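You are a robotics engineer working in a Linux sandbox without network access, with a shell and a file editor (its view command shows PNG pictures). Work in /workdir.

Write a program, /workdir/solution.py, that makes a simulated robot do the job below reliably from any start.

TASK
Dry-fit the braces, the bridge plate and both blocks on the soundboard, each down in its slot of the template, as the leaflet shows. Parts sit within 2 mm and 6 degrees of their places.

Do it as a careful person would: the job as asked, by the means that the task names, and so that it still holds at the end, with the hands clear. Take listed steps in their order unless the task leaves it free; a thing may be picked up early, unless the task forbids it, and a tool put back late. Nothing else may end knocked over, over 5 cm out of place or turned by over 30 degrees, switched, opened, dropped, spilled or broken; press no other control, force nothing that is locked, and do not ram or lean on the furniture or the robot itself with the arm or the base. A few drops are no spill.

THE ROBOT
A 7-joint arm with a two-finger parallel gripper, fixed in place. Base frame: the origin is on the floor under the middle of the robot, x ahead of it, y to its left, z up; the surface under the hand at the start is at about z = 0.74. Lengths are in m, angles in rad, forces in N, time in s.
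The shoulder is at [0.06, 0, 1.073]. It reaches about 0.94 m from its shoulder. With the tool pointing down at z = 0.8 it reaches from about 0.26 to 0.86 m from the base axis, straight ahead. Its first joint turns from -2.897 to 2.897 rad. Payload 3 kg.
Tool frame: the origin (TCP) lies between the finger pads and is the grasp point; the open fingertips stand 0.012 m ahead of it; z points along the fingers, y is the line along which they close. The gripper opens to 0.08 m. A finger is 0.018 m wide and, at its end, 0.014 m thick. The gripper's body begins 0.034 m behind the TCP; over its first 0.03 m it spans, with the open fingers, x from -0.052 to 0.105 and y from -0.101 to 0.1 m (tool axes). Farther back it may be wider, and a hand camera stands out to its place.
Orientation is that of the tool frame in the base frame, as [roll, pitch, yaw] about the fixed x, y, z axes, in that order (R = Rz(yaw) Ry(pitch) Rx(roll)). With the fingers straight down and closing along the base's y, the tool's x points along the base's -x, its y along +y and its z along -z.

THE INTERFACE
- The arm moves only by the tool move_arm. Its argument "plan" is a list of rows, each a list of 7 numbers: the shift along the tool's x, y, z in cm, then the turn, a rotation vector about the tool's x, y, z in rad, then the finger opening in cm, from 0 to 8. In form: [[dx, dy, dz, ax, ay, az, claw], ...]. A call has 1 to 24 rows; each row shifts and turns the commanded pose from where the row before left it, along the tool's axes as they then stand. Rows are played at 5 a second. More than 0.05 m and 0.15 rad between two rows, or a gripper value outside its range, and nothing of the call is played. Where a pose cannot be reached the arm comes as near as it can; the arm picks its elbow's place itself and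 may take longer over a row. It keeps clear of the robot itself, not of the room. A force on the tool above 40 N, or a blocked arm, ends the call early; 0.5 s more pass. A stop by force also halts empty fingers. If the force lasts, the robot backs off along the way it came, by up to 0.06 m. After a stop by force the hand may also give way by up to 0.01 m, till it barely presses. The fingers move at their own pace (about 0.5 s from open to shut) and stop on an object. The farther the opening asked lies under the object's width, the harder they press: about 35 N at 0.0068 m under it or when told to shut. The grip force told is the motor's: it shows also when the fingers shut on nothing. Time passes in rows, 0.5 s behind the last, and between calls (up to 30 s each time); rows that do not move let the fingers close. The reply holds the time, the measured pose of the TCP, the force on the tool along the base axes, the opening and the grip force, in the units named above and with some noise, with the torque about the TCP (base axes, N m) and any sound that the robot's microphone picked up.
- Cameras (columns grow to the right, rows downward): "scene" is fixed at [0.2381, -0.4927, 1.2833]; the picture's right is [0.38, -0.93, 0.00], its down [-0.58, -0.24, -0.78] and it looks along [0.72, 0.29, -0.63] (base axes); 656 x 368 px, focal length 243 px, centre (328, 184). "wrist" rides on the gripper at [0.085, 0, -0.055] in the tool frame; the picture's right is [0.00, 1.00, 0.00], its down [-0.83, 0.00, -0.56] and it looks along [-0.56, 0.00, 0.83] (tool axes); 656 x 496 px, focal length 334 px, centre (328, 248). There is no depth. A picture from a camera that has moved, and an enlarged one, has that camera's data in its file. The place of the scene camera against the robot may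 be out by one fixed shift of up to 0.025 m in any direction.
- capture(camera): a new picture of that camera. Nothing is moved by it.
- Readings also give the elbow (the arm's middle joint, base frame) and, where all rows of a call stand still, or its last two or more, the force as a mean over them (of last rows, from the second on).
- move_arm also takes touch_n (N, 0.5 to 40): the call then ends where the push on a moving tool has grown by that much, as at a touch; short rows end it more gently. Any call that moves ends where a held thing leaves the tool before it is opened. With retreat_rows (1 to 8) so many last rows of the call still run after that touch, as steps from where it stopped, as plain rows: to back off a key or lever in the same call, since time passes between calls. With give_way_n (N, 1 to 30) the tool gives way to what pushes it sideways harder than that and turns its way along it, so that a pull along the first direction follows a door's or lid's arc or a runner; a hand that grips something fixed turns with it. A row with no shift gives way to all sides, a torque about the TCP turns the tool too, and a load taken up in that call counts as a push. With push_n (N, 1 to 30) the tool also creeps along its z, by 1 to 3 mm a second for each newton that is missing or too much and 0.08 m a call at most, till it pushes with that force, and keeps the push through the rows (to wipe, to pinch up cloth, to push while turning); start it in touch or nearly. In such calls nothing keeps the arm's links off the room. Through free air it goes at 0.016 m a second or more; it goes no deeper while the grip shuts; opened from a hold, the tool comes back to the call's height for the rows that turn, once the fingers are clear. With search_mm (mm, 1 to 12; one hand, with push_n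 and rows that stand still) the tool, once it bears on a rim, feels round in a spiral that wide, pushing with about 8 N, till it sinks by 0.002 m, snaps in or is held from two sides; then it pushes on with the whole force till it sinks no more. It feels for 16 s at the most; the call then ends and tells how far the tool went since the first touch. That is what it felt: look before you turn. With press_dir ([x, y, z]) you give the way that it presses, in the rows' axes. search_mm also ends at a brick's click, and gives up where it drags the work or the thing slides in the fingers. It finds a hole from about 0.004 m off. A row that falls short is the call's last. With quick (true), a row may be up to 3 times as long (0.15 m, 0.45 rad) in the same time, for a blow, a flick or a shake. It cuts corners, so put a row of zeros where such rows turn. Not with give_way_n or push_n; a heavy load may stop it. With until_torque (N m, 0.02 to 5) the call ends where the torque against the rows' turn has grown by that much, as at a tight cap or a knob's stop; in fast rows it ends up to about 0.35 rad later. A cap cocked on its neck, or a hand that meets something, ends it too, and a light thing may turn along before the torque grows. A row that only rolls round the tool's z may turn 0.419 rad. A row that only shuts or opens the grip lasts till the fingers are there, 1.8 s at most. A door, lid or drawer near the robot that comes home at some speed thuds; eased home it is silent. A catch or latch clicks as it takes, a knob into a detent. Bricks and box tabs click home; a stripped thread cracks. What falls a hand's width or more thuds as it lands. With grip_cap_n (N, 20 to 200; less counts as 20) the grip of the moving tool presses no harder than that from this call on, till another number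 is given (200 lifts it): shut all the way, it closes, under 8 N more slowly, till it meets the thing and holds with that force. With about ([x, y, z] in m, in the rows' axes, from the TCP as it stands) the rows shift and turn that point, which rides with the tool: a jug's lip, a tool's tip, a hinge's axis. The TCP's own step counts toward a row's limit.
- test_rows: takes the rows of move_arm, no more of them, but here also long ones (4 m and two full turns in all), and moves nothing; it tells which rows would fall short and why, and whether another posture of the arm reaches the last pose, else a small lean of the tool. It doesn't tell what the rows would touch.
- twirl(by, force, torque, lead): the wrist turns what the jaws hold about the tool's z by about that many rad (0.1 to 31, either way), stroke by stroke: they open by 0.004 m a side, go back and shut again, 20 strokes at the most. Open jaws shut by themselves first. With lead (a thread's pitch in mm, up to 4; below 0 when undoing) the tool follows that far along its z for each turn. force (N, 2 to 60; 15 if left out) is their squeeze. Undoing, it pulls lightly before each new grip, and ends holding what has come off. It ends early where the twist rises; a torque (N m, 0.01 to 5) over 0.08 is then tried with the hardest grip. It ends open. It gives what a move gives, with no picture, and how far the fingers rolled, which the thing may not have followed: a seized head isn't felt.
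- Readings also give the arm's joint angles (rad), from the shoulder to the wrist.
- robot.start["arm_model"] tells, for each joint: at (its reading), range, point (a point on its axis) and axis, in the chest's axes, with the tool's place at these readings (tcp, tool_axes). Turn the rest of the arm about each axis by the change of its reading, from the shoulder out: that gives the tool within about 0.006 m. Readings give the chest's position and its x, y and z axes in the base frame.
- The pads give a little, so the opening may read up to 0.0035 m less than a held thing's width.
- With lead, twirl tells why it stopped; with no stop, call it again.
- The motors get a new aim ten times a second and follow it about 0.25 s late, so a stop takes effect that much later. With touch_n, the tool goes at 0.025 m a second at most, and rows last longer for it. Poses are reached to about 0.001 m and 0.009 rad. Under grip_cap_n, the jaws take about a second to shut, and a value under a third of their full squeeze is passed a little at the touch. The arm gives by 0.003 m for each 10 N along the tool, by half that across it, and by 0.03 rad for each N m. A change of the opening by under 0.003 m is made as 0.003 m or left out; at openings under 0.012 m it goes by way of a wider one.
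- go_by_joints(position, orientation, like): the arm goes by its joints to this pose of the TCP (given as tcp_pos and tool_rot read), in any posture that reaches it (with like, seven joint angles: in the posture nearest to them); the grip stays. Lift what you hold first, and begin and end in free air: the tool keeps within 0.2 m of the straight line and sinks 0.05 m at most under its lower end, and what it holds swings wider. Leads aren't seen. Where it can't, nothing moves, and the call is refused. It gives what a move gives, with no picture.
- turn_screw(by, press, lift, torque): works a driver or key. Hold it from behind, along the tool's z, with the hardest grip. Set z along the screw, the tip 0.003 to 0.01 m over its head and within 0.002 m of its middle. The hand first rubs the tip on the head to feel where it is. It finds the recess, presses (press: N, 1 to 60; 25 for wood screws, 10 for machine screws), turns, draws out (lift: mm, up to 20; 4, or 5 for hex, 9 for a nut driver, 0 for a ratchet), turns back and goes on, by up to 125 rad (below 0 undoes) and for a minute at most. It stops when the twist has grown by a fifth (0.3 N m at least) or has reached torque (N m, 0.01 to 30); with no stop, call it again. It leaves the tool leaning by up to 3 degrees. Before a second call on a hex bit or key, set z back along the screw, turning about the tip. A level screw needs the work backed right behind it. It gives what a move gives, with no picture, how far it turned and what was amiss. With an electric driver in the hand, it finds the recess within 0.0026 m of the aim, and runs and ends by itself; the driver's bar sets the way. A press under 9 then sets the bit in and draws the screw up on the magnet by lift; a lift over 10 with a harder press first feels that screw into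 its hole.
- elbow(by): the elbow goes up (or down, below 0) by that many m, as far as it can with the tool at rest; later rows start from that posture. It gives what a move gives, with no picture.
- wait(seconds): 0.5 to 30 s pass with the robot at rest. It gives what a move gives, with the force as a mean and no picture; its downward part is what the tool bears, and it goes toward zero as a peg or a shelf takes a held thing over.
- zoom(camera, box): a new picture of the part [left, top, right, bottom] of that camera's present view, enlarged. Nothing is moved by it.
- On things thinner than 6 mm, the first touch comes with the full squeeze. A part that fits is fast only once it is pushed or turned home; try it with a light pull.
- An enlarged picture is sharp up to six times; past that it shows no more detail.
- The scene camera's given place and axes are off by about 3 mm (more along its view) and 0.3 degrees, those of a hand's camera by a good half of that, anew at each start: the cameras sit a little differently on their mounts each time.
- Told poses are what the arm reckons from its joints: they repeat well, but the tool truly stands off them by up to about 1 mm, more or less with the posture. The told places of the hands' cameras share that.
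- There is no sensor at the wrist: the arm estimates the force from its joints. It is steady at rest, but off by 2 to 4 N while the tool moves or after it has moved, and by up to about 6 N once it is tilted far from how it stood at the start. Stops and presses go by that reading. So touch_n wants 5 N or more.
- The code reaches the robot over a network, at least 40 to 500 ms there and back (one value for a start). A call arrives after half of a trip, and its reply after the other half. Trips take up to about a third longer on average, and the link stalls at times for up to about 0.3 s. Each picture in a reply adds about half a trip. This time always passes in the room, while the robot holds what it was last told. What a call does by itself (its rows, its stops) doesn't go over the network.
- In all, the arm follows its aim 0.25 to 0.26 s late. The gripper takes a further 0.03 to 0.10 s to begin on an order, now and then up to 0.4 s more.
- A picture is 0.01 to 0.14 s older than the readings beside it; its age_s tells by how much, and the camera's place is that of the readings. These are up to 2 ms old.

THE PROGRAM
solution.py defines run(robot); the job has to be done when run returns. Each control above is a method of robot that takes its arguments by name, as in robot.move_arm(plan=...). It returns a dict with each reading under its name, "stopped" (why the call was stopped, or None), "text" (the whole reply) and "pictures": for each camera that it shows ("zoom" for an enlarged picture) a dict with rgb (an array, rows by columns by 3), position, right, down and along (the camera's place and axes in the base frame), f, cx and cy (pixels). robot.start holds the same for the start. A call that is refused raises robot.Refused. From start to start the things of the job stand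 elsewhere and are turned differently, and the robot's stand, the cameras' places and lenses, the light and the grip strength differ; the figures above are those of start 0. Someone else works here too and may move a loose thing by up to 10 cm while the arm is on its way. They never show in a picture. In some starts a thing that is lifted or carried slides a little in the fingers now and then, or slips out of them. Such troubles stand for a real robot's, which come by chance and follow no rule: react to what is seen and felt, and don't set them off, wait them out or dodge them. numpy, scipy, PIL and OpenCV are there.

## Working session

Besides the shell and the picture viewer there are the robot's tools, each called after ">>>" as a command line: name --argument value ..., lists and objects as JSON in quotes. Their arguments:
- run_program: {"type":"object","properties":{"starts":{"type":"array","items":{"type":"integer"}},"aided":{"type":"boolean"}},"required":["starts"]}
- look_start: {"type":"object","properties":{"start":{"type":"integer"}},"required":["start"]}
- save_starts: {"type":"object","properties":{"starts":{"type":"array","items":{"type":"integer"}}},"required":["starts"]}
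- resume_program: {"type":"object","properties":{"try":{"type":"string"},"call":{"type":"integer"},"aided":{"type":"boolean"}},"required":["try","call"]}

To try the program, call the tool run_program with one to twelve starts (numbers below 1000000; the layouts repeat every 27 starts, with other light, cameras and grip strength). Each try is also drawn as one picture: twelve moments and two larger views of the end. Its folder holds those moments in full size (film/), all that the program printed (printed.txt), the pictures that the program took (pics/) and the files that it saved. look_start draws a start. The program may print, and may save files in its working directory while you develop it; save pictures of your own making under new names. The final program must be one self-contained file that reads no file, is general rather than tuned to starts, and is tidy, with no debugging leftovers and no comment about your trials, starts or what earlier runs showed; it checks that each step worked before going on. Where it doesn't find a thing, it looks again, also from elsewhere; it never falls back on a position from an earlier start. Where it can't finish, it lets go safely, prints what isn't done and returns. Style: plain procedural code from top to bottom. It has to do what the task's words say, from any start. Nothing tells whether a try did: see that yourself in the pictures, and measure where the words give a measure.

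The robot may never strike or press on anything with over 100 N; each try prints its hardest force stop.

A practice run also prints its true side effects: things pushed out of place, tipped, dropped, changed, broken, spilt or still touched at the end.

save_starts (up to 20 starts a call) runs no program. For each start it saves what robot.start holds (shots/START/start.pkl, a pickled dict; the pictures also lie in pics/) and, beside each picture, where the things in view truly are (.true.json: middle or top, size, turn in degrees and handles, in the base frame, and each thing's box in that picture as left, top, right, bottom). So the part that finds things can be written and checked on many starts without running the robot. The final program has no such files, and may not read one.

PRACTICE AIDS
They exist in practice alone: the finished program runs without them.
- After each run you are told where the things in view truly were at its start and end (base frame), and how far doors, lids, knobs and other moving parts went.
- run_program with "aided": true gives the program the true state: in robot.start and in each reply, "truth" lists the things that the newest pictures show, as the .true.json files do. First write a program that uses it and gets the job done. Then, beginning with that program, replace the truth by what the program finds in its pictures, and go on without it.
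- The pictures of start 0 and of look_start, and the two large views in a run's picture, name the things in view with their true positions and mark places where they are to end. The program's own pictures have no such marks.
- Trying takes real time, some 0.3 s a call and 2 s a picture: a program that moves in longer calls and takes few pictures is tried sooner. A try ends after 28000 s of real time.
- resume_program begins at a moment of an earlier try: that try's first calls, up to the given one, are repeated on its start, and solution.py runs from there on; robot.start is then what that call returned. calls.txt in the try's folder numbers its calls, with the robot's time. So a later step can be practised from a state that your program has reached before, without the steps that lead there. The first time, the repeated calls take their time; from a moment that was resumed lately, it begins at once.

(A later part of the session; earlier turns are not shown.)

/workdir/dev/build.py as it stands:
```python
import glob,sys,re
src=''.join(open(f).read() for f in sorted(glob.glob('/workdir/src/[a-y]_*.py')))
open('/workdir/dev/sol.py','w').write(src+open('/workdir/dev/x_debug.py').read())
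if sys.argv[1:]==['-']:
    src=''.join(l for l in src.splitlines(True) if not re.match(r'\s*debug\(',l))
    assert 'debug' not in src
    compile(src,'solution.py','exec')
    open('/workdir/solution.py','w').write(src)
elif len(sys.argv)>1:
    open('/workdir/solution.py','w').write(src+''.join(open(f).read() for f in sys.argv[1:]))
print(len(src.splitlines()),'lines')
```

```bash
cd /workdir; for f in runs/072_*/log.txt runs/064_*/log.txt; do grep -n -B4 -A2 "^STOP<" $f | grep -A6 -B0 "" > /dev/null; python3 - $f <<'E'
import sys,re
L=open(sys.argv[1]).read().splitlines()
for i,l in enumerate(L):
    if l.startswith('STOP<') and 'it sank' not in l and 'felt' not in l:
        j=max(k for k in range(i) if L[k].startswith(('plan','slot','found')))
        print('==',sys.argv[1].split('/')[1],L[j][:90])
        for x in L[i-3:i+2]:
            if x.startswith('    #'): print(re.sub(r' q=.*\] +','  ',x)[:200])
E
done | head -90
```

```text
== 072_start62 plan transverse bar [9.8 -0.0 16.8 | -180.0 0.0 0.0] 0.22 True
    #220 t=559.2 move 1  -> [ 675.5 -205.9  779.1] op=10.2 g=26 F=[ 2.  1. -0.]  
    #221 t=575.4 move 3 {'push_n': 12, 'search_mm': 3} -> [ 675.1 -206.7  776.4] op=10.4 g=26 F=[-2.  1. -1.]  STOP stopped in row 3: the force on the tool passed its limit at 40 N (the readi 
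== 072_start62 plan cedar brace [0.0 -0.0 16.8 | -180.0 0.0 0.0] 0.36 True
    #230 t=599.1 move 1  -> [ 586.2 -536.3  757. ] op=8.8 g=26 F=[ 1. -1.  2.]  
    #231 t=600.5 move 4  -> [ 585.2 -536.5  781.1] op=8.8 g=26 F=[ 0.  2. -2.]  
    #232 t=604.1 move 13  -> [ 718.4 -175.4  798. ] op=0.0 g=18 F=[-0.  1.  0.]  STOP stopped in row 13: the held thing left the tool; the commanded pose is now  
== 072_start62 plan cedar brace [7.7 -0.0 16.8 | -180.0 0.0 0.0] 1.29 True
    #307 t=783.1 move 1  -> [ 632.4 -532.1  756.1] op=9.2 g=26 F=[0. 2. 0.]  
    #308 t=784.5 move 4  -> [ 632.7 -531.9  781.7] op=9.2 g=26 F=[ 0. -1. -1.]  
    #309 t=786.9 move 13  -> [ 675.8 -347.1  811.5] op=0.0 g=20 F=[0. 0. 1.]  STOP stopped in row 7: the held thing left the tool; the commanded pose is now t 
== 072_start64 plan bridge plate [-41.7 0.0 12.8 | 0.0 172.0 0.0] 2.10 True
    #22 t=60.4 move 1  -> [ 731.2 -448.   763.9] op=28.9 g=30 F=[ 2.  1. -1.]  
    #23 t=61.8 move 4  -> [ 732.6 -448.2  789.3] op=28.9 g=30 F=[ 2.  1. -1.]  
    #24 t=66.5 move 21  -> [620.   -8.9 789.8] op=0.0 g=21 F=[ 2. -0.  1.]  STOP stopped in row 21: the held thing left the tool; the commanded pose is now  
== 072_start64 plan bridge plate [-0.0 0.0 11.7 | 0.0 180.0 0.0] -0.05 True
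    #47 t=114.0 move 4 {'touch_n': 8} -> [455.8 315.3 770.4] op=38.4 g=0 F=[ 2.  1. -2.]  
    #48 t=116.6 move 10 {'touch_n': 8} -> [455.3 315.  751.3] op=38.4 g=0 F=[ 2. -0.  1.]  
    #49 t=117.4 move 1  -> [455.7 314.9 751.4] op=33.8 g=0 F=[ 2.  0. -2.]  STOP stopped in row 1: the force on the tool passed its limit at 40 N (the readi 
    #50 t=118.7 move 1  -> [455.8 314.9 751.2] op=28.9 g=30 F=[ 1.  0. -2.]  
== 072_start72 plan finger brace [0.0 0.0 16.8 | 0.0 180.0 0.0] 0.46 True
    #148 t=395.6 move 1  -> [ 517.6 -386.8  757.1] op=5.9 g=39 F=[-0.  1.  0.]  
    #149 t=397.1 move 4  -> [ 517.  -386.4  781.7] op=5.9 g=39 F=[1. 0. 0.]  
    #150 t=399.4 move 14  -> [ 599.1 -265.8  812.2] op=0.0 g=30 F=[1. 2. 1.]  STOP stopped in row 6: the held thing left the tool; the commanded pose is now t 
== 072_start72 plan finger brace [15.4 -0.0 16.8 | -180.0 0.0 0.0] 10.26 True
    #295 t=899.0 move 1  -> [ 501.3 -310.8  762.1] op=0.0 g=30 F=[-7. -9. 12.]  
    #296 t=900.8 move 1  -> [ 501.4 -307.9  760.1] op=13.3 g=1 F=[-1.  2.  2.]  STOP stopped in row 1: the force on the tool passed its limit at 40 N (the readi 
    #297 t=902.5 move 5  -> [ 501.3 -307.8  804.6] op=12.9 g=0 F=[-0.  2.  1.]  
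== 072_start76 plan bridge plate [-0.0 0.0 11.7 | 0.0 180.0 0.0] 0.21 True
    #48 t=133.9 move 4 {'touch_n': 8} -> [ 428.3 -279.8  771. ] op=38.5 g=0 F=[ 0. -1. -0.]  
    #49 t=136.5 move 10 {'touch_n': 8} -> [ 428.2 -280.4  752.2] op=38.2 g=0 F=[-1.  0.  3.]  
    #50 t=137.3 move 1  -> [ 427.9 -280.4  752.2] op=34.6 g=0 F=[-1. -1.  2.]  STOP stopped in row 1: the force on the tool passed its limit at 40 N (the readi 
    #51 t=138.3 move 1  -> [ 427.9 -280.4  752.2] op=28.9 g=26 F=[-1. -1. -0.]  
== 072_start76 plan neck block [-15.5 0.0 54.9 | 0.0 150.0 0.0] 16.73 False
    #321 t=792.3 move 1  -> [ 830.2 -338.7  794.7] op=29.6 g=26 F=[-2. -1. -0.]  
    #322 t=793.6 move 4  -> [ 830.1 -338.8  819.5] op=29.6 g=26 F=[-3. -1. -1.]  
    #323 t=798.7 move 20  -> [ 785.7 -360.5  848.7] op=0.0 g=20 F=[-2. -0.  0.]  STOP stopped in row 5: the held thing left the tool; the commanded pose is now t 
== 064_start29 plan cedar brace [-0.0 0.0 16.8 | 0.0 180.0 0.0] 0.49 True
    #357 t=1058.0 move 1  -> [ 470.9 -331.7  756.5] op=8.7 g=40 F=[-2. -0. -1.]  
    #358 t=1059.7 move 4  -> [ 470.8 -331.7  780.8] op=8.7 g=40 F=[-2.  1. -2.]  
    #359 t=1062.8 move 14  -> [ 601.3 -197.9  811.5] op=0.0 g=31 F=[-1. -2. -1.]  STOP stopped in row 8: the held thing left the tool; the commanded pose is now t 
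== 064_start29 plan tail block [-0.0 0.0 52.0 | 0.0 180.0 0.0] 0.52 True
    #462 t=1338.3 move 1  -> [ 575.1 -343.9  792.7] op=17.5 g=40 F=[-2. -0. -1.]  
    #463 t=1340.0 move 4  -> [ 574.4 -344.1  817.4] op=16.9 g=40 F=[ 0.  1. -1.]  
    #464 t=1343.2 move 24  -> [ 576.4 -211.7  847.8] op=0.0 g=27 F=[-1.  1. -2.]  STOP stopped in row 10: the held thing left the tool; the commanded pose is now  
== 064_start35 plan bridge plate [-0.0 0.0 11.7 | 0.0 180.0 0.0] 0.22 True
    #55 t=148.7 move 1  -> [ 424.5 -484.7  752.4] op=29.0 g=26 F=[0. 0. 3.]  
    #56 t=150.2 move 4  -> [ 423.7 -484.   775.2] op=29.0 g=26 F=[-1. -0.  0.]  
    #57 t=153.9 move 18  -> [621.3 -96.4 793. ] op=0.0 g=21 F=[-1. -1. -0.]  STOP stopped in row 15: the held thing left the tool; the commanded pose is now  
== 064_start35 found bridge plate [-66.4 -59.2 3.0 | -0.0 0.0 12.5] True
    #65 t=169.9 move 4 {'touch_n': 8} -> [ 598.5 -143.6  795.6] op=38.1 g=0 F=[-0. -1.  1.]  
    #66 t=172.6 move 10 {'touch_n': 8} -> [ 598.3 -143.7  776.1] op=38.1 g=0 F=[ 0. -0.  3.]  
    #67 t=173.6 move 1  -> [ 598.  -143.   776.6] op=36.4 g=5 F=[-2.  1.  1.]  STOP stopped in row 1: the force on the tool passed its limit at 40 N (the readi 
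    #68 t=174.5 move 1  -> [ 598.2 -143.2  776.1] op=29.0 g=25 F=[-1. -2.  2.]  
== 064_start35 found bridge plate [-66.4 -59.2 3.0 | -0.0 0.0 12.5] True
    #68 t=174.5 move 1  -> [ 598.2 -143.2  776.1] op=29.0 g=25 F=[-1. -2.  2.]  
    #69 t=176.0 move 4  -> [ 599.1 -143.9  800.1] op=29.0 g=25 F=[-1. -0.  0.]  
    #70 t=180.6 move 11  -> [ 498.  -295.1  800.9] op=0.0 g=20 F=[-0.  0.  0.]  STOP stopped in row 7: the held thing left the tool; the commanded pose is now t 
    #71 t=182.0 move 1  -> [ 498.1 -295.1  800.9] op=35.0 g=0 F=[-0. -0. -0.]  
== 064_start35 plan short tone bar [-0.0 0.0 16.8 | 0.0 180.0 0.0] 0.04 True
    #192 t=469.2 move 1  -> [741.8 291.9 757.2] op=6.3 g=26 F=[-0. -1.  1.]  
    #193 t=470.7 move 4  -> [742.5 292.1 781.8] op=6.3 g=26 F=[-1.  0.  0.]  
    #194 t=473.3 move 9  -> [640.5  69.1 797.1] op=0.0 g=21 F=[-0.  0.  1.]  STOP stopped in row 9: the held thing left the tool; the commanded pose is now t 
== 064_start35 plan short tone bar [0.0 -0.0 16.8 | -180.0 0.0 0.0] 0.08 True
    #219 t=530.1 move 1  -> [664.  355.4 757. ] op=6.3 g=26 F=[-1.  0.  2.]  
    #220 t=531.6 move 4  -> [663.9 355.5 781.7] op=6.3 g=26 F=[-1.  0.  1.]  
    #221 t=534.5 move 11  -> [642.   69.5 797.6] op=0.0 g=20 F=[-1.  1.  1.]  STOP stopped in row 11: the held thing left the tool; the commanded pose is now  
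== 064_start46 plan bridge plate [-41.7 0.0 12.8 | 0.0 172.0 0.0] 2.01 True
    #22 t=66.6 move 1  -> [ 721.  -464.5  764.4] op=28.8 g=34 F=[-2. -1.  0.]  
    #23 t=68.2 move 4  -> [ 720.6 -465.2  789.2] op=28.8 g=34 F=[-1. -0.  1.]  
    #24 t=70.5 move 20  -> [ 641.7 -339.2  791.1] op=0.0 g=26 F=[-1.  1.  1.]  STOP stopped in row 6: the held thing left the tool; the commanded pose is now t 
== 064_start46 found finger brace on its side [-169.8 -417.2 -21.0 | 0.0 -0.0 -149.2] False
    #146 t=382.9 move 8  -> [ 496.3 -508.9  777.1] op=0.0 g=23 F=[-1.  1.  1.]  
    #147 t=388.2 move 24 {'touch_n': 6} -> [ 496.7 -508.5  759.5] op=0.0 g=24 F=[-1. -0.  2.]  STOP stopped in row 22: the force on the tool changed by as much as was asked; t 
    #148 t=389.8 move 7 {'touch_n': 25} -> [ 498.6 -511.6  759.7] op=0.0 g=0 F=[-2. -0.  1.]  STOP stopped in row 4: the force on the tool passed its limit at 40 N (the readi 
    #149 t=391.6 move 5  -> [ 498.4 -511.8  804.7] op=0.0 g=0 F=[-1.  1.  1.]  
== 064_start46 plan long tone bar [-4.4 0.0 16.8 | 0.0 180.0 0.0] 0.19 True
    #237 t=611.7 move 1  -> [656.5 339.7 755.3] op=6.0 g=34 F=[-1.  0.  1.]  
    #238 t=613.3 move 4  -> [656.3 339.4 779.9] op=6.0 g=34 F=[-2.  1.  1.]  
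    #239 t=615.4 move 11  -> [664.8 188.3 796.5] op=0.0 g=23 F=[-1. -0.  1.]  STOP stopped in row 6: the held thing left the tool; the commanded pose is now t 
== 064_start46 plan short tone bar [-19.3 0.0 16.8 | 0.0 180.0 0.0] 0.70 True
    #267 t=693.9 move 1  -> [727.1 406.  756.1] op=6.0 g=35 F=[-1.  1.  1.]  
    #268 t=695.5 move 4  -> [727.1 406.4 780.5] op=6.0 g=34 F=[-2. -0. -0.]  
    #269 t=698.2 move 13  -> [648.1 148.  795.8] op=0.0 g=27 F=[-2. -0.  2.]  STOP stopped in row 10: the held thing left the tool; the commanded pose is now  
== 064_start49 plan upper cross brace [64.0 -0.0 16.8 | -180.0 0.0 0.0] 1.76 True
    #125 t=336.6 move 1  -> [665.3 246.6 757.1] op=7.4 g=22 F=[ 0. -2.  0.]  
    #126 t=338.2 move 4  -> [664.7 245.6 781.5] op=7.4 g=22 F=[ 2. -0. -0.]  
    #127 t=340.1 move 20  -> [662.6 197.3 812.3] op=0.0 g=18 F=[-1.  1.  2.]  STOP stopped in row 4: the held thing left the tool; the commanded pose is now t 
== 064_start49 plan cedar brace [0.0 -0.0 16.8 | -180.0 0.0 0.0] 0.43 True
    #354 t=942.6 move 1  -> [ 580.8 -538.1  755.7] op=9.0 g=22 F=[ 1. -1.  3.]  Exception ignored on flushing sys.stdout:
BrokenPipeError: [Errno 32] Broken pipe
```

```bash
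cd /workdir; python3 dev/build.py -; python3 dev/lint.py; cp solution.py dev/final_b.py; python3 dev/build.py dev/x_debug.py; cp -r src src_v10
```

```text
1570 lines
unused top {'_', 'run'}
long lines []
1586 lines
```

>>> run_program --starts '[72,93,94,95,96,97,98,100,101,102,103,104]' --aided true

```text
start 72: the program ran to its end; ended at 1072 s after 407 calls; force stops 0; side effects: none; picture: runs/080_start72/film.png
truly, at the start (base frame, m): lower cross brace middle [0.57, 0.201, 0.748], turned 2.0 degrees; upper cross brace middle [0.596, 0.246, 0.747], turned -6.0 degrees; transverse bar middle [0.689, 0.292, 0.747], turned 0.0 degrees; long tone bar middle [0.666, 0.33, 0.746], turned -8.0 degrees; short tone bar middle [0.662, 0.403, 0.746], turned -18.0 degrees; finger brace middle [0.489, -0.316, 0.746], turned -21.0 degrees; finger brace middle [0.652, -0.359, 0.746], turned 9.0 degrees; finger brace middle [0.517, -0.386, 0.746], turned 34.0 degrees; finger brace middle [0.631, -0.393, 0.746], turned 2.0 degrees; finger brace middle [0.457, -0.373, 0.746], turned 20.0 degrees; finger brace middle [0.677, -0.427, 0.746], turned -11.0 degrees; cedar brace middle [0.517, -0.502, 0.745], turned -7.0 degrees; cedar brace middle [0.728, -0.383, 0.745], turned 23.0 degrees; cedar brace middle [0.445, -0.472, 0.745], turned 12.0 degrees; cedar brace middle [0.574, -0.472, 0.745], turned -28.0 degrees; neck block middle [0.845, -0.36, 0.774], turned -102.0 degrees
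truly, at the end (base frame, m): lower cross brace middle [0.634, -0.055, 0.768], turned -45.0 degrees; upper cross brace middle [0.695, -0.055, 0.768], turned -135.0 degrees; transverse bar middle [0.665, -0.207, 0.768], turned 0.0 degrees; long tone bar middle [0.67, 0.041, 0.767], turned 13.0 degrees; short tone bar middle [0.641, 0.069, 0.767], turned 13.0 degrees; finger brace middle [0.558, -0.023, 0.767], turned 45.0 degrees; finger brace middle [0.614, -0.08, 0.767], turned 46.0 degrees; finger brace middle [0.773, -0.023, 0.767], turned -45.0 degrees; finger brace middle [0.745, -0.051, 0.767], turned -45.0 degrees; finger brace middle [0.717, -0.08, 0.767], turned -45.0 degrees; finger brace middle [0.586, -0.051, 0.767], turned 45.0 degrees; cedar brace middle [0.717, -0.176, 0.766], turned -90.0 degrees; cedar brace middle [0.608, -0.238, 0.766], turned -1.0 degrees; cedar brace middle [0.722, -0.238, 0.766], turned 0.0 degrees; cedar brace middle [0.613, -0.176, 0.766], turned -90.0 degrees; neck block middle [0.665, -0.257, 0.795], turned -90.0 degrees
All parts sit in their slots.

start 93: the program ran to its end; ended at 856 s after 337 calls; force stops 0; side effects: none; picture: runs/080_start93/film.png
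truly, at the start (base frame, m): lower cross brace middle [0.629, 0.211, 0.748], turned 9.0 degrees; upper cross brace middle [0.66, 0.257, 0.747], turned 0.0 degrees; transverse bar middle [0.662, 0.296, 0.747], turned -1.0 degrees; long tone bar middle [0.687, 0.334, 0.746], turned 7.0 degrees; short tone bar middle [0.736, 0.375, 0.746], turned 9.0 degrees; finger brace middle [0.46, -0.294, 0.746], turned -31.0 degrees; finger brace middle [0.683, -0.331, 0.746], turned 7.0 degrees; finger brace middle [0.485, -0.369, 0.746], turned 28.0 degrees; finger brace middle [0.559, -0.385, 0.746], turned 6.0 degrees; finger brace middle [0.658, -0.384, 0.746], turned -17.0 degrees; finger brace middle [0.569, -0.425, 0.746], turned -5.0 degrees; cedar brace middle [0.582, -0.478, 0.745], turned 14.0 degrees; cedar brace middle [0.657, -0.456, 0.745], turned -26.0 degrees; cedar brace middle [0.501, -0.513, 0.745], turned 33.0 degrees; cedar brace middle [0.593, -0.534, 0.745], turned -2.0 degrees; neck block middle [0.777, -0.361, 0.774], turned -95.0 degrees
truly, at the end (base frame, m): lower cross brace middle [0.634, -0.055, 0.768], turned -45.0 degrees; upper cross brace middle [0.694, -0.055, 0.768], turned -135.0 degrees; transverse bar middle [0.665, -0.206, 0.768], turned 0.0 degrees; long tone bar middle [0.67, 0.041, 0.767], turned 13.0 degrees; short tone bar middle [0.641, 0.069, 0.767], turned 13.0 degrees; finger brace middle [0.586, -0.051, 0.767], turned 45.0 degrees; finger brace middle [0.557, -0.023, 0.767], turned 45.0 degrees; finger brace middle [0.613, -0.079, 0.767], turned 45.0 degrees; finger brace middle [0.716, -0.079, 0.767], turned -45.0 degrees; finger brace middle [0.744, -0.051, 0.767], turned -45.0 degrees; finger brace middle [0.773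, -0.023, 0.767], turned -45.0 degrees; cedar brace middle [0.722, -0.238, 0.766], turned 0.0 degrees; cedar brace middle [0.608, -0.238, 0.766], turned 1.0 degrees; cedar brace middle [0.613, -0.175, 0.766], turned 90.0 degrees; cedar brace middle [0.717, -0.176, 0.766], turned -90.0 degrees; neck block middle [0.665, -0.257, 0.795], turned -90.0 degrees
All parts sit in their slots.

start 94: the program ran to its end; ended at 939 s after 345 calls; force stops 0; side effects: none; picture: runs/080_start94/film.png
truly, at the start (base frame, m): lower cross brace middle [0.787, 0.198, 0.748], turned 3.0 degrees; upper cross brace middle [0.69, 0.249, 0.747], turned 2.0 degrees; transverse bar middle [0.734, 0.294, 0.747], turned -4.0 degrees; long tone bar middle [0.637, 0.336, 0.746], turned 3.0 degrees; short tone bar middle [0.73, 0.383, 0.746], turned 17.0 degrees; finger brace middle [0.479, -0.326, 0.746], turned 31.0 degrees; finger brace middle [0.684, -0.343, 0.746], turned 14.0 degrees; finger brace middle [0.532, -0.381, 0.746], turned 21.0 degrees; finger brace middle [0.623, -0.374, 0.746], turned 34.0 degrees; finger brace middle [0.571, -0.437, 0.746], turned -16.0 degrees; finger brace middle [0.69, -0.411, 0.746], turned -1.0 degrees; cedar brace middle [0.496, -0.425, 0.745], turned -26.0 degrees; cedar brace middle [0.671, -0.457, 0.745], turned -28.0 degrees; cedar brace middle [0.442, -0.454, 0.745], turned -3.0 degrees; cedar brace middle [0.738, -0.547, 0.745], turned -21.0 degrees; neck block middle [0.769, -0.348, 0.774], turned -114.0 degrees
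truly, at the end (base frame, m): lower cross brace middle [0.635, -0.055, 0.768], turned -45.0 degrees; upper cross brace middle [0.695, -0.055, 0.768], turned -135.0 degrees; transverse bar middle [0.665, -0.207, 0.768], turned 0.0 degrees; long tone bar middle [0.67, 0.041, 0.767], turned 13.0 degrees; short tone bar middle [0.641, 0.069, 0.767], turned 13.0 degrees; finger brace middle [0.557, -0.024, 0.767], turned 45.0 degrees; finger brace middle [0.585, -0.052, 0.767], turned 45.0 degrees; finger brace middle [0.716, -0.079, 0.767], turned -45.0 degrees; finger brace middle [0.613, -0.08, 0.767], turned 45.0 degrees; finger brace middle [0.773, -0.024, 0.767], turned -45.0 degrees; finger brace middle [0.744, -0.051, 0.767], turned -45.0 degrees; cedar brace middle [0.722, -0.238, 0.766], turned 0.0 degrees; cedar brace middle [0.717, -0.176, 0.766], turned -90.0 degrees; cedar brace middle [0.613, -0.176, 0.766], turned -90.0 degrees; cedar brace middle [0.608, -0.238, 0.766], turned 0.0 degrees; neck block middle [0.665, -0.257, 0.795], turned -90.0 degrees
All parts sit in their slots.

start 95: the program ran to its end; ended at 1043 s after 389 calls; force stops 0; side effects: none; picture: runs/080_start95/film.png
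truly, at the start (base frame, m): lower cross brace middle [0.624, 0.195, 0.748], turned 3.0 degrees; upper cross brace middle [0.674, 0.25, 0.747], turned -2.0 degrees; transverse bar middle [0.689, 0.294, 0.747], turned 0.0 degrees; long tone bar middle [0.608, 0.328, 0.746], turned -2.0 degrees; short tone bar middle [0.59, 0.391, 0.746], turned -9.0 degrees; finger brace middle [0.496, -0.339, 0.746], turned -19.0 degrees; finger brace middle [0.615, -0.342, 0.746], turned 17.0 degrees; finger brace middle [0.572, -0.387, 0.746], turned -15.0 degrees; finger brace middle [0.687, -0.343, 0.746], turned -10.0 degrees; finger brace middle [0.647, -0.474, 0.746], turned 21.0 degrees; finger brace middle [0.646, -0.385, 0.746], turned 27.0 degrees; cedar brace middle [0.456, -0.439, 0.745], turned -26.0 degrees; cedar brace middle [0.722, -0.392, 0.745], turned -11.0 degrees; cedar brace middle [0.581, -0.466, 0.745], turned 28.0 degrees; cedar brace middle [0.654, -0.55, 0.745], turned 11.0 degrees; neck block middle [0.775, -0.341, 0.774], turned -74.0 degrees
truly, at the end (base frame, m): lower cross brace middle [0.635, -0.055, 0.768], turned -45.0 degrees; upper cross brace middle [0.695, -0.055, 0.768], turned -135.0 degrees; transverse bar middle [0.665, -0.207, 0.768], turned 0.0 degrees; long tone bar middle [0.67, 0.041, 0.767], turned 13.0 degrees; short tone bar middle [0.641, 0.07, 0.767], turned 13.0 degrees; finger brace middle [0.557, -0.023, 0.767], turned 45.0 degrees; finger brace middle [0.613, -0.08, 0.767], turned 45.0 degrees; finger brace middle [0.717, -0.079, 0.767], turned -45.0 degrees; finger brace middle [0.585, -0.052, 0.767], turned 45.0 degrees; finger brace middle [0.773, -0.022, 0.767], turned -45.0 degrees; finger brace middle [0.745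, -0.051, 0.767], turned -45.0 degrees; cedar brace middle [0.722, -0.238, 0.766], turned 180.0 degrees; cedar brace middle [0.614, -0.176, 0.766], turned -90.0 degrees; cedar brace middle [0.718, -0.176, 0.766], turned 90.0 degrees; cedar brace middle [0.608, -0.238, 0.766], turned 0.0 degrees; neck block middle [0.665, -0.256, 0.795], turned -90.0 degrees
All parts sit in their slots.

start 96: the program ran to its end; ended at 1061 s after 426 calls; force stops 0; side effects: none; picture: runs/080_start96/film.png
truly, at the start (base frame, m): lower cross brace middle [0.67, 0.19, 0.748], turned -4.0 degrees; upper cross brace middle [0.719, 0.242, 0.747], turned 0.0 degrees; transverse bar middle [0.669, 0.287, 0.747], turned -6.0 degrees; long tone bar middle [0.621, 0.328, 0.746], turned 0.0 degrees; short tone bar middle [0.621, 0.411, 0.746], turned -22.0 degrees; finger brace middle [0.481, -0.353, 0.746], turned 2.0 degrees; finger brace middle [0.626, -0.339, 0.746], turned 7.0 degrees; finger brace middle [0.519, -0.39, 0.746], turned -17.0 degrees; finger brace middle [0.635, -0.394, 0.746], turned -11.0 degrees; finger brace middle [0.552, -0.426, 0.746], turned -5.0 degrees; finger brace middle [0.65, -0.425, 0.746], turned 0.0 degrees; cedar brace middle [0.533, -0.461, 0.745], turned -15.0 degrees; cedar brace middle [0.626, -0.457, 0.745], turned -8.0 degrees; cedar brace middle [0.724, -0.451, 0.745], turned -15.0 degrees; neck block middle [0.812, -0.354, 0.774], turned -59.0 degrees; tail block middle [0.723, -0.386, 0.774], turned -118.0 degrees
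truly, at the end (base frame, m): lower cross brace middle [0.635, -0.055, 0.768], turned -45.0 degrees; upper cross brace middle [0.695, -0.055, 0.768], turned -135.0 degrees; transverse bar middle [0.665, -0.207, 0.768], turned 0.0 degrees; long tone bar middle [0.67, 0.041, 0.767], turned 13.0 degrees; short tone bar middle [0.641, 0.069, 0.767], turned 13.0 degrees; finger brace middle [0.613, -0.08, 0.767], turned 46.0 degrees; finger brace middle [0.557, -0.023, 0.767], turned 45.0 degrees; finger brace middle [0.744, -0.051, 0.767], turned -45.0 degrees; finger brace middle [0.716, -0.08, 0.767], turned -45.0 degrees; finger brace middle [0.585, -0.051, 0.767], turned 45.0 degrees; finger brace middle [0.772, -0.023, 0.767], turned 135.0 degrees; cedar brace middle [0.613, -0.176, 0.766], turned -91.0 degrees; cedar brace middle [0.722, -0.238, 0.766], turned 0.0 degrees; cedar brace middle [0.717, -0.176, 0.766], turned -90.0 degrees; cedar brace middle [0.608, -0.238, 0.766], turned 0.0 degrees; neck block middle [0.665, -0.257, 0.795], turned -90.0 degrees
All parts sit in their slots.

start 97: the program ran to its end; ended at 861 s after 325 calls; force stops 1, the hardest at 40 N; side effects: none; picture: runs/080_start97/film.png
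truly, at the start (base frame, m): lower cross brace middle [0.76, 0.194, 0.748], turned 2.0 degrees; upper cross brace middle [0.711, 0.24, 0.747], turned -3.0 degrees; transverse bar middle [0.662, 0.288, 0.747], turned -2.0 degrees; long tone bar middle [0.727, 0.318, 0.746], turned 1.0 degrees; short tone bar middle [0.696, 0.351, 0.746], turned -7.0 degrees; finger brace middle [0.433, -0.255, 0.746], turned -28.0 degrees; finger brace middle [0.581, -0.344, 0.746], turned -34.0 degrees; finger brace middle [0.463, -0.312, 0.746], turned -21.0 degrees; finger brace middle [0.681, -0.348, 0.746], turned 0.0 degrees; finger brace middle [0.533, -0.405, 0.746], turned -21.0 degrees; finger brace middle [0.714, -0.42, 0.746], turned 34.0 degrees; cedar brace middle [0.443, -0.389, 0.745], turned -25.0 degrees; cedar brace middle [0.618, -0.471, 0.745], turned 10.0 degrees; cedar brace middle [0.521, -0.537, 0.745], turned -18.0 degrees; cedar brace middle [0.541, -0.466, 0.745], turned 33.0 degrees; neck block middle [0.806, -0.354, 0.774], turned -103.0 degrees
truly, at the end (base frame, m): lower cross brace middle [0.635, -0.055, 0.768], turned -45.0 degrees; upper cross brace middle [0.695, -0.055, 0.768], turned -135.0 degrees; transverse bar middle [0.665, -0.207, 0.768], turned 0.0 degrees; long tone bar middle [0.671, 0.041, 0.767], turned 13.0 degrees; short tone bar middle [0.641, 0.069, 0.767], turned 13.0 degrees; finger brace middle [0.557, -0.024, 0.767], turned 45.0 degrees; finger brace middle [0.717, -0.08, 0.767], turned -45.0 degrees; finger brace middle [0.585, -0.052, 0.767], turned 45.0 degrees; finger brace middle [0.613, -0.08, 0.767], turned 45.0 degrees; finger brace middle [0.745, -0.051, 0.767], turned -45.0 degrees; finger brace middle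 [0.772, -0.023, 0.767], turned -45.0 degrees; cedar brace middle [0.722, -0.238, 0.766], turned 0.0 degrees; cedar brace middle [0.717, -0.176, 0.766], turned 90.0 degrees; cedar brace middle [0.608, -0.238, 0.766], turned 0.0 degrees; cedar brace middle [0.613, -0.176, 0.766], turned 90.0 degrees; neck block middle [0.665, -0.257, 0.795], turned -90.0 degrees
All parts sit in their slots.

start 98: the program ran to its end; ended at 1149 s after 447 calls; force stops 1, the hardest at 40 N; side effects: none; picture: runs/080_start98/film.png
truly, at the start (base frame, m): lower cross brace middle [0.694, 0.201, 0.748], turned 5.0 degrees; upper cross brace middle [0.693, 0.25, 0.747], turned -4.0 degrees; transverse bar middle [0.635, 0.297, 0.747], turned 1.0 degrees; long tone bar middle [0.707, 0.337, 0.746], turned -3.0 degrees; short tone bar middle [0.708, 0.407, 0.746], turned -39.0 degrees; finger brace middle [0.492, -0.363, 0.746], turned -19.0 degrees; finger brace middle [0.57, -0.329, 0.746], turned -4.0 degrees; finger brace middle [0.641, -0.337, 0.746], turned 2.0 degrees; finger brace middle [0.58, -0.365, 0.746], turned 4.0 degrees; finger brace middle [0.588, -0.403, 0.746], turned -29.0 degrees; finger brace middle [0.729, -0.44, 0.746], turned 3.0 degrees; cedar brace middle [0.484, -0.444, 0.745], turned -5.0 degrees; cedar brace middle [0.615, -0.471, 0.745], turned 12.0 degrees; cedar brace middle [0.693, -0.541, 0.745], turned -23.0 degrees; cedar brace middle [0.617, -0.514, 0.745], turned -23.0 degrees; neck block middle [0.825, -0.354, 0.774], turned -105.0 degrees
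truly, at the end (base frame, m): lower cross brace middle [0.635, -0.055, 0.768], turned -45.0 degrees; upper cross brace middle [0.696, -0.055, 0.768], turned -135.0 degrees; transverse bar middle [0.665, -0.207, 0.768], turned 0.0 degrees; long tone bar middle [0.67, 0.041, 0.767], turned 13.0 degrees; short tone bar middle [0.641, 0.069, 0.767], turned 13.0 degrees; finger brace middle [0.716, -0.08, 0.767], turned -45.0 degrees; finger brace middle [0.557, -0.023, 0.767], turned 45.0 degrees; finger brace middle [0.585, -0.052, 0.767], turned 45.0 degrees; finger brace middle [0.614, -0.079, 0.767], turned 45.0 degrees; finger brace middle [0.745, -0.051, 0.767], turned -45.0 degrees; finger brace middle [0.772, -0.023, 0.767], turned -45.0 degrees; cedar brace middle [0.613, -0.176, 0.766], turned -90.0 degrees; cedar brace middle [0.717, -0.176, 0.766], turned 90.0 degrees; cedar brace middle [0.608, -0.238, 0.766], turned 1.0 degrees; cedar brace middle [0.722, -0.238, 0.766], turned 0.0 degrees; neck block middle [0.665, -0.257, 0.795], turned -90.0 degrees
All parts sit in their slots.

start 100: the program ran to its end; ended at 1033 s after 397 calls; force stops 1, the hardest at 40 N; side effects: none; picture: runs/080_start100/film.png
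truly, at the start (base frame, m): lower cross brace middle [0.638, 0.196, 0.748], turned -3.0 degrees; upper cross brace middle [0.671, 0.243, 0.747], turned 0.0 degrees; transverse bar middle [0.642, 0.292, 0.747], turned -4.0 degrees; long tone bar middle [0.653, 0.339, 0.746], turned -1.0 degrees; short tone bar middle [0.747, 0.407, 0.746], turned 3.0 degrees; finger brace middle [0.45, -0.249, 0.746], turned 7.0 degrees; finger brace middle [0.74, -0.357, 0.746], turned 17.0 degrees; finger brace middle [0.565, -0.39, 0.746], turned -17.0 degrees; finger brace middle [0.67, -0.342, 0.746], turned 30.0 degrees; finger brace middle [0.533, -0.341, 0.746], turned 10.0 degrees; finger brace middle [0.583, -0.426, 0.746], turned 1.0 degrees; cedar brace middle [0.453, -0.442, 0.745], turned -18.0 degrees; cedar brace middle [0.713, -0.414, 0.745], turned 16.0 degrees; cedar brace middle [0.592, -0.456, 0.745], turned 0.0 degrees; cedar brace middle [0.608, -0.523, 0.745], turned -18.0 degrees; neck block middle [0.841, -0.34, 0.774], turned -102.0 degrees
truly, at the end (base frame, m): lower cross brace middle [0.635, -0.055, 0.768], turned -45.0 degrees; upper cross brace middle [0.695, -0.055, 0.768], turned -135.0 degrees; transverse bar middle [0.665, -0.207, 0.768], turned 0.0 degrees; long tone bar middle [0.67, 0.042, 0.767], turned 13.0 degrees; short tone bar middle [0.641, 0.069, 0.767], turned 13.0 degrees; finger brace middle [0.586, -0.051, 0.767], turned 45.0 degrees; finger brace middle [0.557, -0.022, 0.767], turned -135.0 degrees; finger brace middle [0.744, -0.051, 0.767], turned -45.0 degrees; finger brace middle [0.716, -0.079, 0.767], turned -45.0 degrees; finger brace middle [0.614, -0.08, 0.767], turned 45.0 degrees; finger brace middle [0.773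, -0.023, 0.767], turned -45.0 degrees; cedar brace middle [0.722, -0.237, 0.766], turned 0.0 degrees; cedar brace middle [0.609, -0.238, 0.766], turned 0.0 degrees; cedar brace middle [0.613, -0.175, 0.766], turned -90.0 degrees; cedar brace middle [0.717, -0.175, 0.766], turned -90.0 degrees; neck block middle [0.666, -0.257, 0.795], turned -90.0 degrees
All parts sit in their slots.

start 101: the program ran to its end; ended at 933 s after 350 calls; force stops 0; side effects: none; picture: runs/080_start101/film.png
truly, at the start (base frame, m): lower cross brace middle [0.603, 0.204, 0.748], turned 4.0 degrees; upper cross brace middle [0.659, 0.248, 0.747], turned 4.0 degrees; transverse bar middle [0.642, 0.302, 0.747], turned 1.0 degrees; long tone bar middle [0.601, 0.336, 0.746], turned 5.0 degrees; short tone bar middle [0.65, 0.418, 0.746], turned -3.0 degrees; finger brace middle [0.461, -0.265, 0.746], turned 19.0 degrees; finger brace middle [0.618, -0.35, 0.746], turned 30.0 degrees; finger brace middle [0.481, -0.351, 0.746], turned 34.0 degrees; finger brace middle [0.708, -0.339, 0.746], turned -4.0 degrees; finger brace middle [0.551, -0.378, 0.746], turned -21.0 degrees; finger brace middle [0.612, -0.428, 0.746], turned -5.0 degrees; cedar brace middle [0.502, -0.454, 0.745], turned 14.0 degrees; cedar brace middle [0.754, -0.504, 0.745], turned 0.0 degrees; cedar brace middle [0.44, -0.422, 0.745], turned 20.0 degrees; cedar brace middle [0.57, -0.471, 0.745], turned 10.0 degrees; neck block middle [0.793, -0.347, 0.774], turned -79.0 degrees
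truly, at the end (base frame, m): lower cross brace middle [0.636, -0.055, 0.768], turned -45.0 degrees; upper cross brace middle [0.696, -0.055, 0.768], turned -135.0 degrees; transverse bar middle [0.665, -0.206, 0.768], turned 0.0 degrees; long tone bar middle [0.67, 0.041, 0.767], turned 13.0 degrees; short tone bar middle [0.641, 0.069, 0.767], turned 13.0 degrees; finger brace middle [0.586, -0.051, 0.767], turned 45.0 degrees; finger brace middle [0.614, -0.079, 0.767], turned 45.0 degrees; finger brace middle [0.716, -0.079, 0.767], turned -45.0 degrees; finger brace middle [0.557, -0.023, 0.767], turned 45.0 degrees; finger brace middle [0.745, -0.052, 0.767], turned -45.0 degrees; finger brace middle [0.772, -0.023, 0.767], turned -45.0 degrees; cedar brace middle [0.613, -0.176, 0.766], turned 90.0 degrees; cedar brace middle [0.608, -0.238, 0.766], turned 0.0 degrees; cedar brace middle [0.722, -0.238, 0.766], turned 0.0 degrees; cedar brace middle [0.717, -0.176, 0.766], turned 90.0 degrees; neck block middle [0.665, -0.257, 0.795], turned -90.0 degrees
All parts sit in their slots.

start 102: the program ran to its end; ended at 864 s after 342 calls; force stops 0; side effects: none; picture: runs/080_start102/film.png
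truly, at the start (base frame, m): lower cross brace middle [0.676, 0.29, 0.748], turned 4.0 degrees; upper cross brace middle [0.733, 0.348, 0.747], turned -1.0 degrees; transverse bar middle [0.714, 0.388, 0.747], turned -1.0 degrees; long tone bar middle [0.669, 0.432, 0.746], turned -11.0 degrees; short tone bar middle [0.671, 0.516, 0.746], turned -29.0 degrees; finger brace middle [0.546, -0.253, 0.746], turned -7.0 degrees; finger brace middle [0.635, -0.245, 0.746], turned 14.0 degrees; finger brace middle [0.581, -0.289, 0.746], turned -12.0 degrees; finger brace middle [0.674, -0.291, 0.746], turned 10.0 degrees; finger brace middle [0.587, -0.373, 0.746], turned 2.0 degrees; finger brace middle [0.614, -0.338, 0.746], turned -12.0 degrees; cedar brace middle [0.475, -0.355, 0.745], turned -29.0 degrees; cedar brace middle [0.511, -0.309, 0.745], turned -13.0 degrees; cedar brace middle [0.651, -0.375, 0.745], turned -5.0 degrees; cedar brace middle [0.609, -0.43, 0.745], turned -28.0 degrees; neck block middle [0.783, -0.234, 0.774], turned -89.0 degrees
truly, at the end (base frame, m): lower cross brace middle [0.635, 0.045, 0.768], turned -45.0 degrees; upper cross brace middle [0.695, 0.045, 0.768], turned -135.0 degrees; transverse bar middle [0.665, -0.107, 0.768], turned 0.0 degrees; long tone bar middle [0.67, 0.141, 0.767], turned 13.0 degrees; short tone bar middle [0.641, 0.169, 0.767], turned 13.0 degrees; finger brace middle [0.557, 0.076, 0.767], turned 45.0 degrees; finger brace middle [0.586, 0.048, 0.767], turned 44.0 degrees; finger brace middle [0.614, 0.02, 0.767], turned 45.0 degrees; finger brace middle [0.716, 0.02, 0.767], turned -45.0 degrees; finger brace middle [0.772, 0.077, 0.767], turned -45.0 degrees; finger brace middle [0.745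, 0.049, 0.767], turned -45.0 degrees; cedar brace middle [0.722, -0.138, 0.766], turned 0.0 degrees; cedar brace middle [0.608, -0.138, 0.766], turned 0.0 degrees; cedar brace middle [0.613, -0.076, 0.766], turned -90.0 degrees; cedar brace middle [0.717, -0.076, 0.766], turned -90.0 degrees; neck block middle [0.665, -0.157, 0.795], turned -90.0 degrees
All parts sit in their slots.

start 103: the program ran to its end; ended at 930 s after 392 calls; force stops 0; side effects: none; picture: runs/080_start103/film.png
truly, at the start (base frame, m): lower cross brace middle [0.691, 0.21, 0.748], turned 3.0 degrees; upper cross brace middle [0.601, 0.25, 0.747], turned -4.0 degrees; transverse bar middle [0.636, 0.299, 0.747], turned -4.0 degrees; long tone bar middle [0.675, 0.33, 0.746], turned 0.0 degrees; short tone bar middle [0.582, 0.396, 0.746], turned -6.0 degrees; finger brace middle [0.558, -0.337, 0.746], turned -19.0 degrees; finger brace middle [0.462, -0.345, 0.746], turned -9.0 degrees; finger brace middle [0.567, -0.434, 0.746], turned 10.0 degrees; cedar brace middle [0.467, -0.395, 0.745], turned 3.0 degrees; cedar brace middle [0.578, -0.539, 0.745], turned -17.0 degrees; cedar brace middle [0.521, -0.506, 0.745], turned -5.0 degrees; neck block middle [0.844, -0.332, 0.774], turned -64.0 degrees; tail block middle [0.746, -0.375, 0.774], turned -72.0 degrees; bridge plate middle [0.813, -0.449, 0.755], turned -71.0 degrees
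truly, at the end (base frame, m): lower cross brace middle [0.635, -0.055, 0.768], turned -45.0 degrees; upper cross brace middle [0.695, -0.055, 0.768], turned -135.0 degrees; transverse bar middle [0.665, -0.207, 0.768], turned 0.0 degrees; long tone bar middle [0.67, 0.04, 0.767], turned 13.0 degrees; short tone bar middle [0.641, 0.069, 0.767], turned 13.0 degrees; finger brace middle [0.557, -0.023, 0.767], turned 45.0 degrees; finger brace middle [0.613, -0.08, 0.767], turned 45.0 degrees; finger brace middle [0.585, -0.052, 0.767], turned 45.0 degrees; finger brace middle [0.716, -0.08, 0.767], turned -45.0 degrees; finger brace middle [0.744, -0.051, 0.767], turned -45.0 degrees; finger brace middle [0.772, -0.023, 0.767], turned -45.0 degrees; cedar brace middle [0.608, -0.238, 0.766], turned 0.0 degrees; cedar brace middle [0.722, -0.238, 0.766], turned 0.0 degrees; cedar brace middle [0.717, -0.176, 0.766], turned -90.0 degrees; cedar brace middle [0.613, -0.176, 0.766], turned -90.0 degrees; neck block middle [0.665, -0.257, 0.795], turned -90.0 degrees
All parts sit in their slots.

start 104: the program ran to its end; ended at 935 s after 379 calls; force stops 0; side effects: none; picture: runs/080_start104/film.png
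truly, at the start (base frame, m): lower cross brace middle [0.725, 0.187, 0.748], turned -2.0 degrees; upper cross brace middle [0.629, 0.243, 0.747], turned 2.0 degrees; transverse bar middle [0.712, 0.288, 0.747], turned 0.0 degrees; long tone bar middle [0.742, 0.322, 0.746], turned 5.0 degrees; short tone bar middle [0.682, 0.415, 0.746], turned -14.0 degrees; finger brace middle [0.526, -0.357, 0.746], turned 8.0 degrees; finger brace middle [0.598, -0.338, 0.746], turned -24.0 degrees; finger brace middle [0.507, -0.32, 0.746], turned -8.0 degrees; finger brace middle [0.708, -0.395, 0.746], turned 7.0 degrees; finger brace middle [0.665, -0.456, 0.746], turned -9.0 degrees; finger brace middle [0.611, -0.394, 0.746], turned -6.0 degrees; cedar brace middle [0.47, -0.414, 0.745], turned -22.0 degrees; cedar brace middle [0.579, -0.462, 0.745], turned -21.0 degrees; cedar brace middle [0.481, -0.473, 0.745], turned -33.0 degrees; cedar brace middle [0.616, -0.538, 0.745], turned 20.0 degrees; neck block middle [0.73, -0.343, 0.774], turned -98.0 degrees
truly, at the end (base frame, m): lower cross brace middle [0.635, -0.055, 0.768], turned -45.0 degrees; upper cross brace middle [0.695, -0.055, 0.768], turned -135.0 degrees; transverse bar middle [0.665, -0.207, 0.768], turned 0.0 degrees; long tone bar middle [0.67, 0.041, 0.767], turned 13.0 degrees; short tone bar middle [0.641, 0.069, 0.767], turned 13.0 degrees; finger brace middle [0.716, -0.08, 0.767], turned -45.0 degrees; finger brace middle [0.585, -0.051, 0.767], turned 45.0 degrees; finger brace middle [0.557, -0.023, 0.767], turned 45.0 degrees; finger brace middle [0.614, -0.08, 0.767], turned -135.0 degrees; finger brace middle [0.773, -0.023, 0.767], turned -45.0 degrees; finger brace middle [0.745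, -0.051, 0.767], turned -45.0 degrees; cedar brace middle [0.608, -0.238, 0.766], turned 0.0 degrees; cedar brace middle [0.722, -0.238, 0.766], turned 0.0 degrees; cedar brace middle [0.613, -0.176, 0.766], turned -90.0 degrees; cedar brace middle [0.717, -0.176, 0.766], turned 90.0 degrees; neck block middle [0.665, -0.257, 0.795], turned -90.0 degrees
All parts sit in their slots.
```

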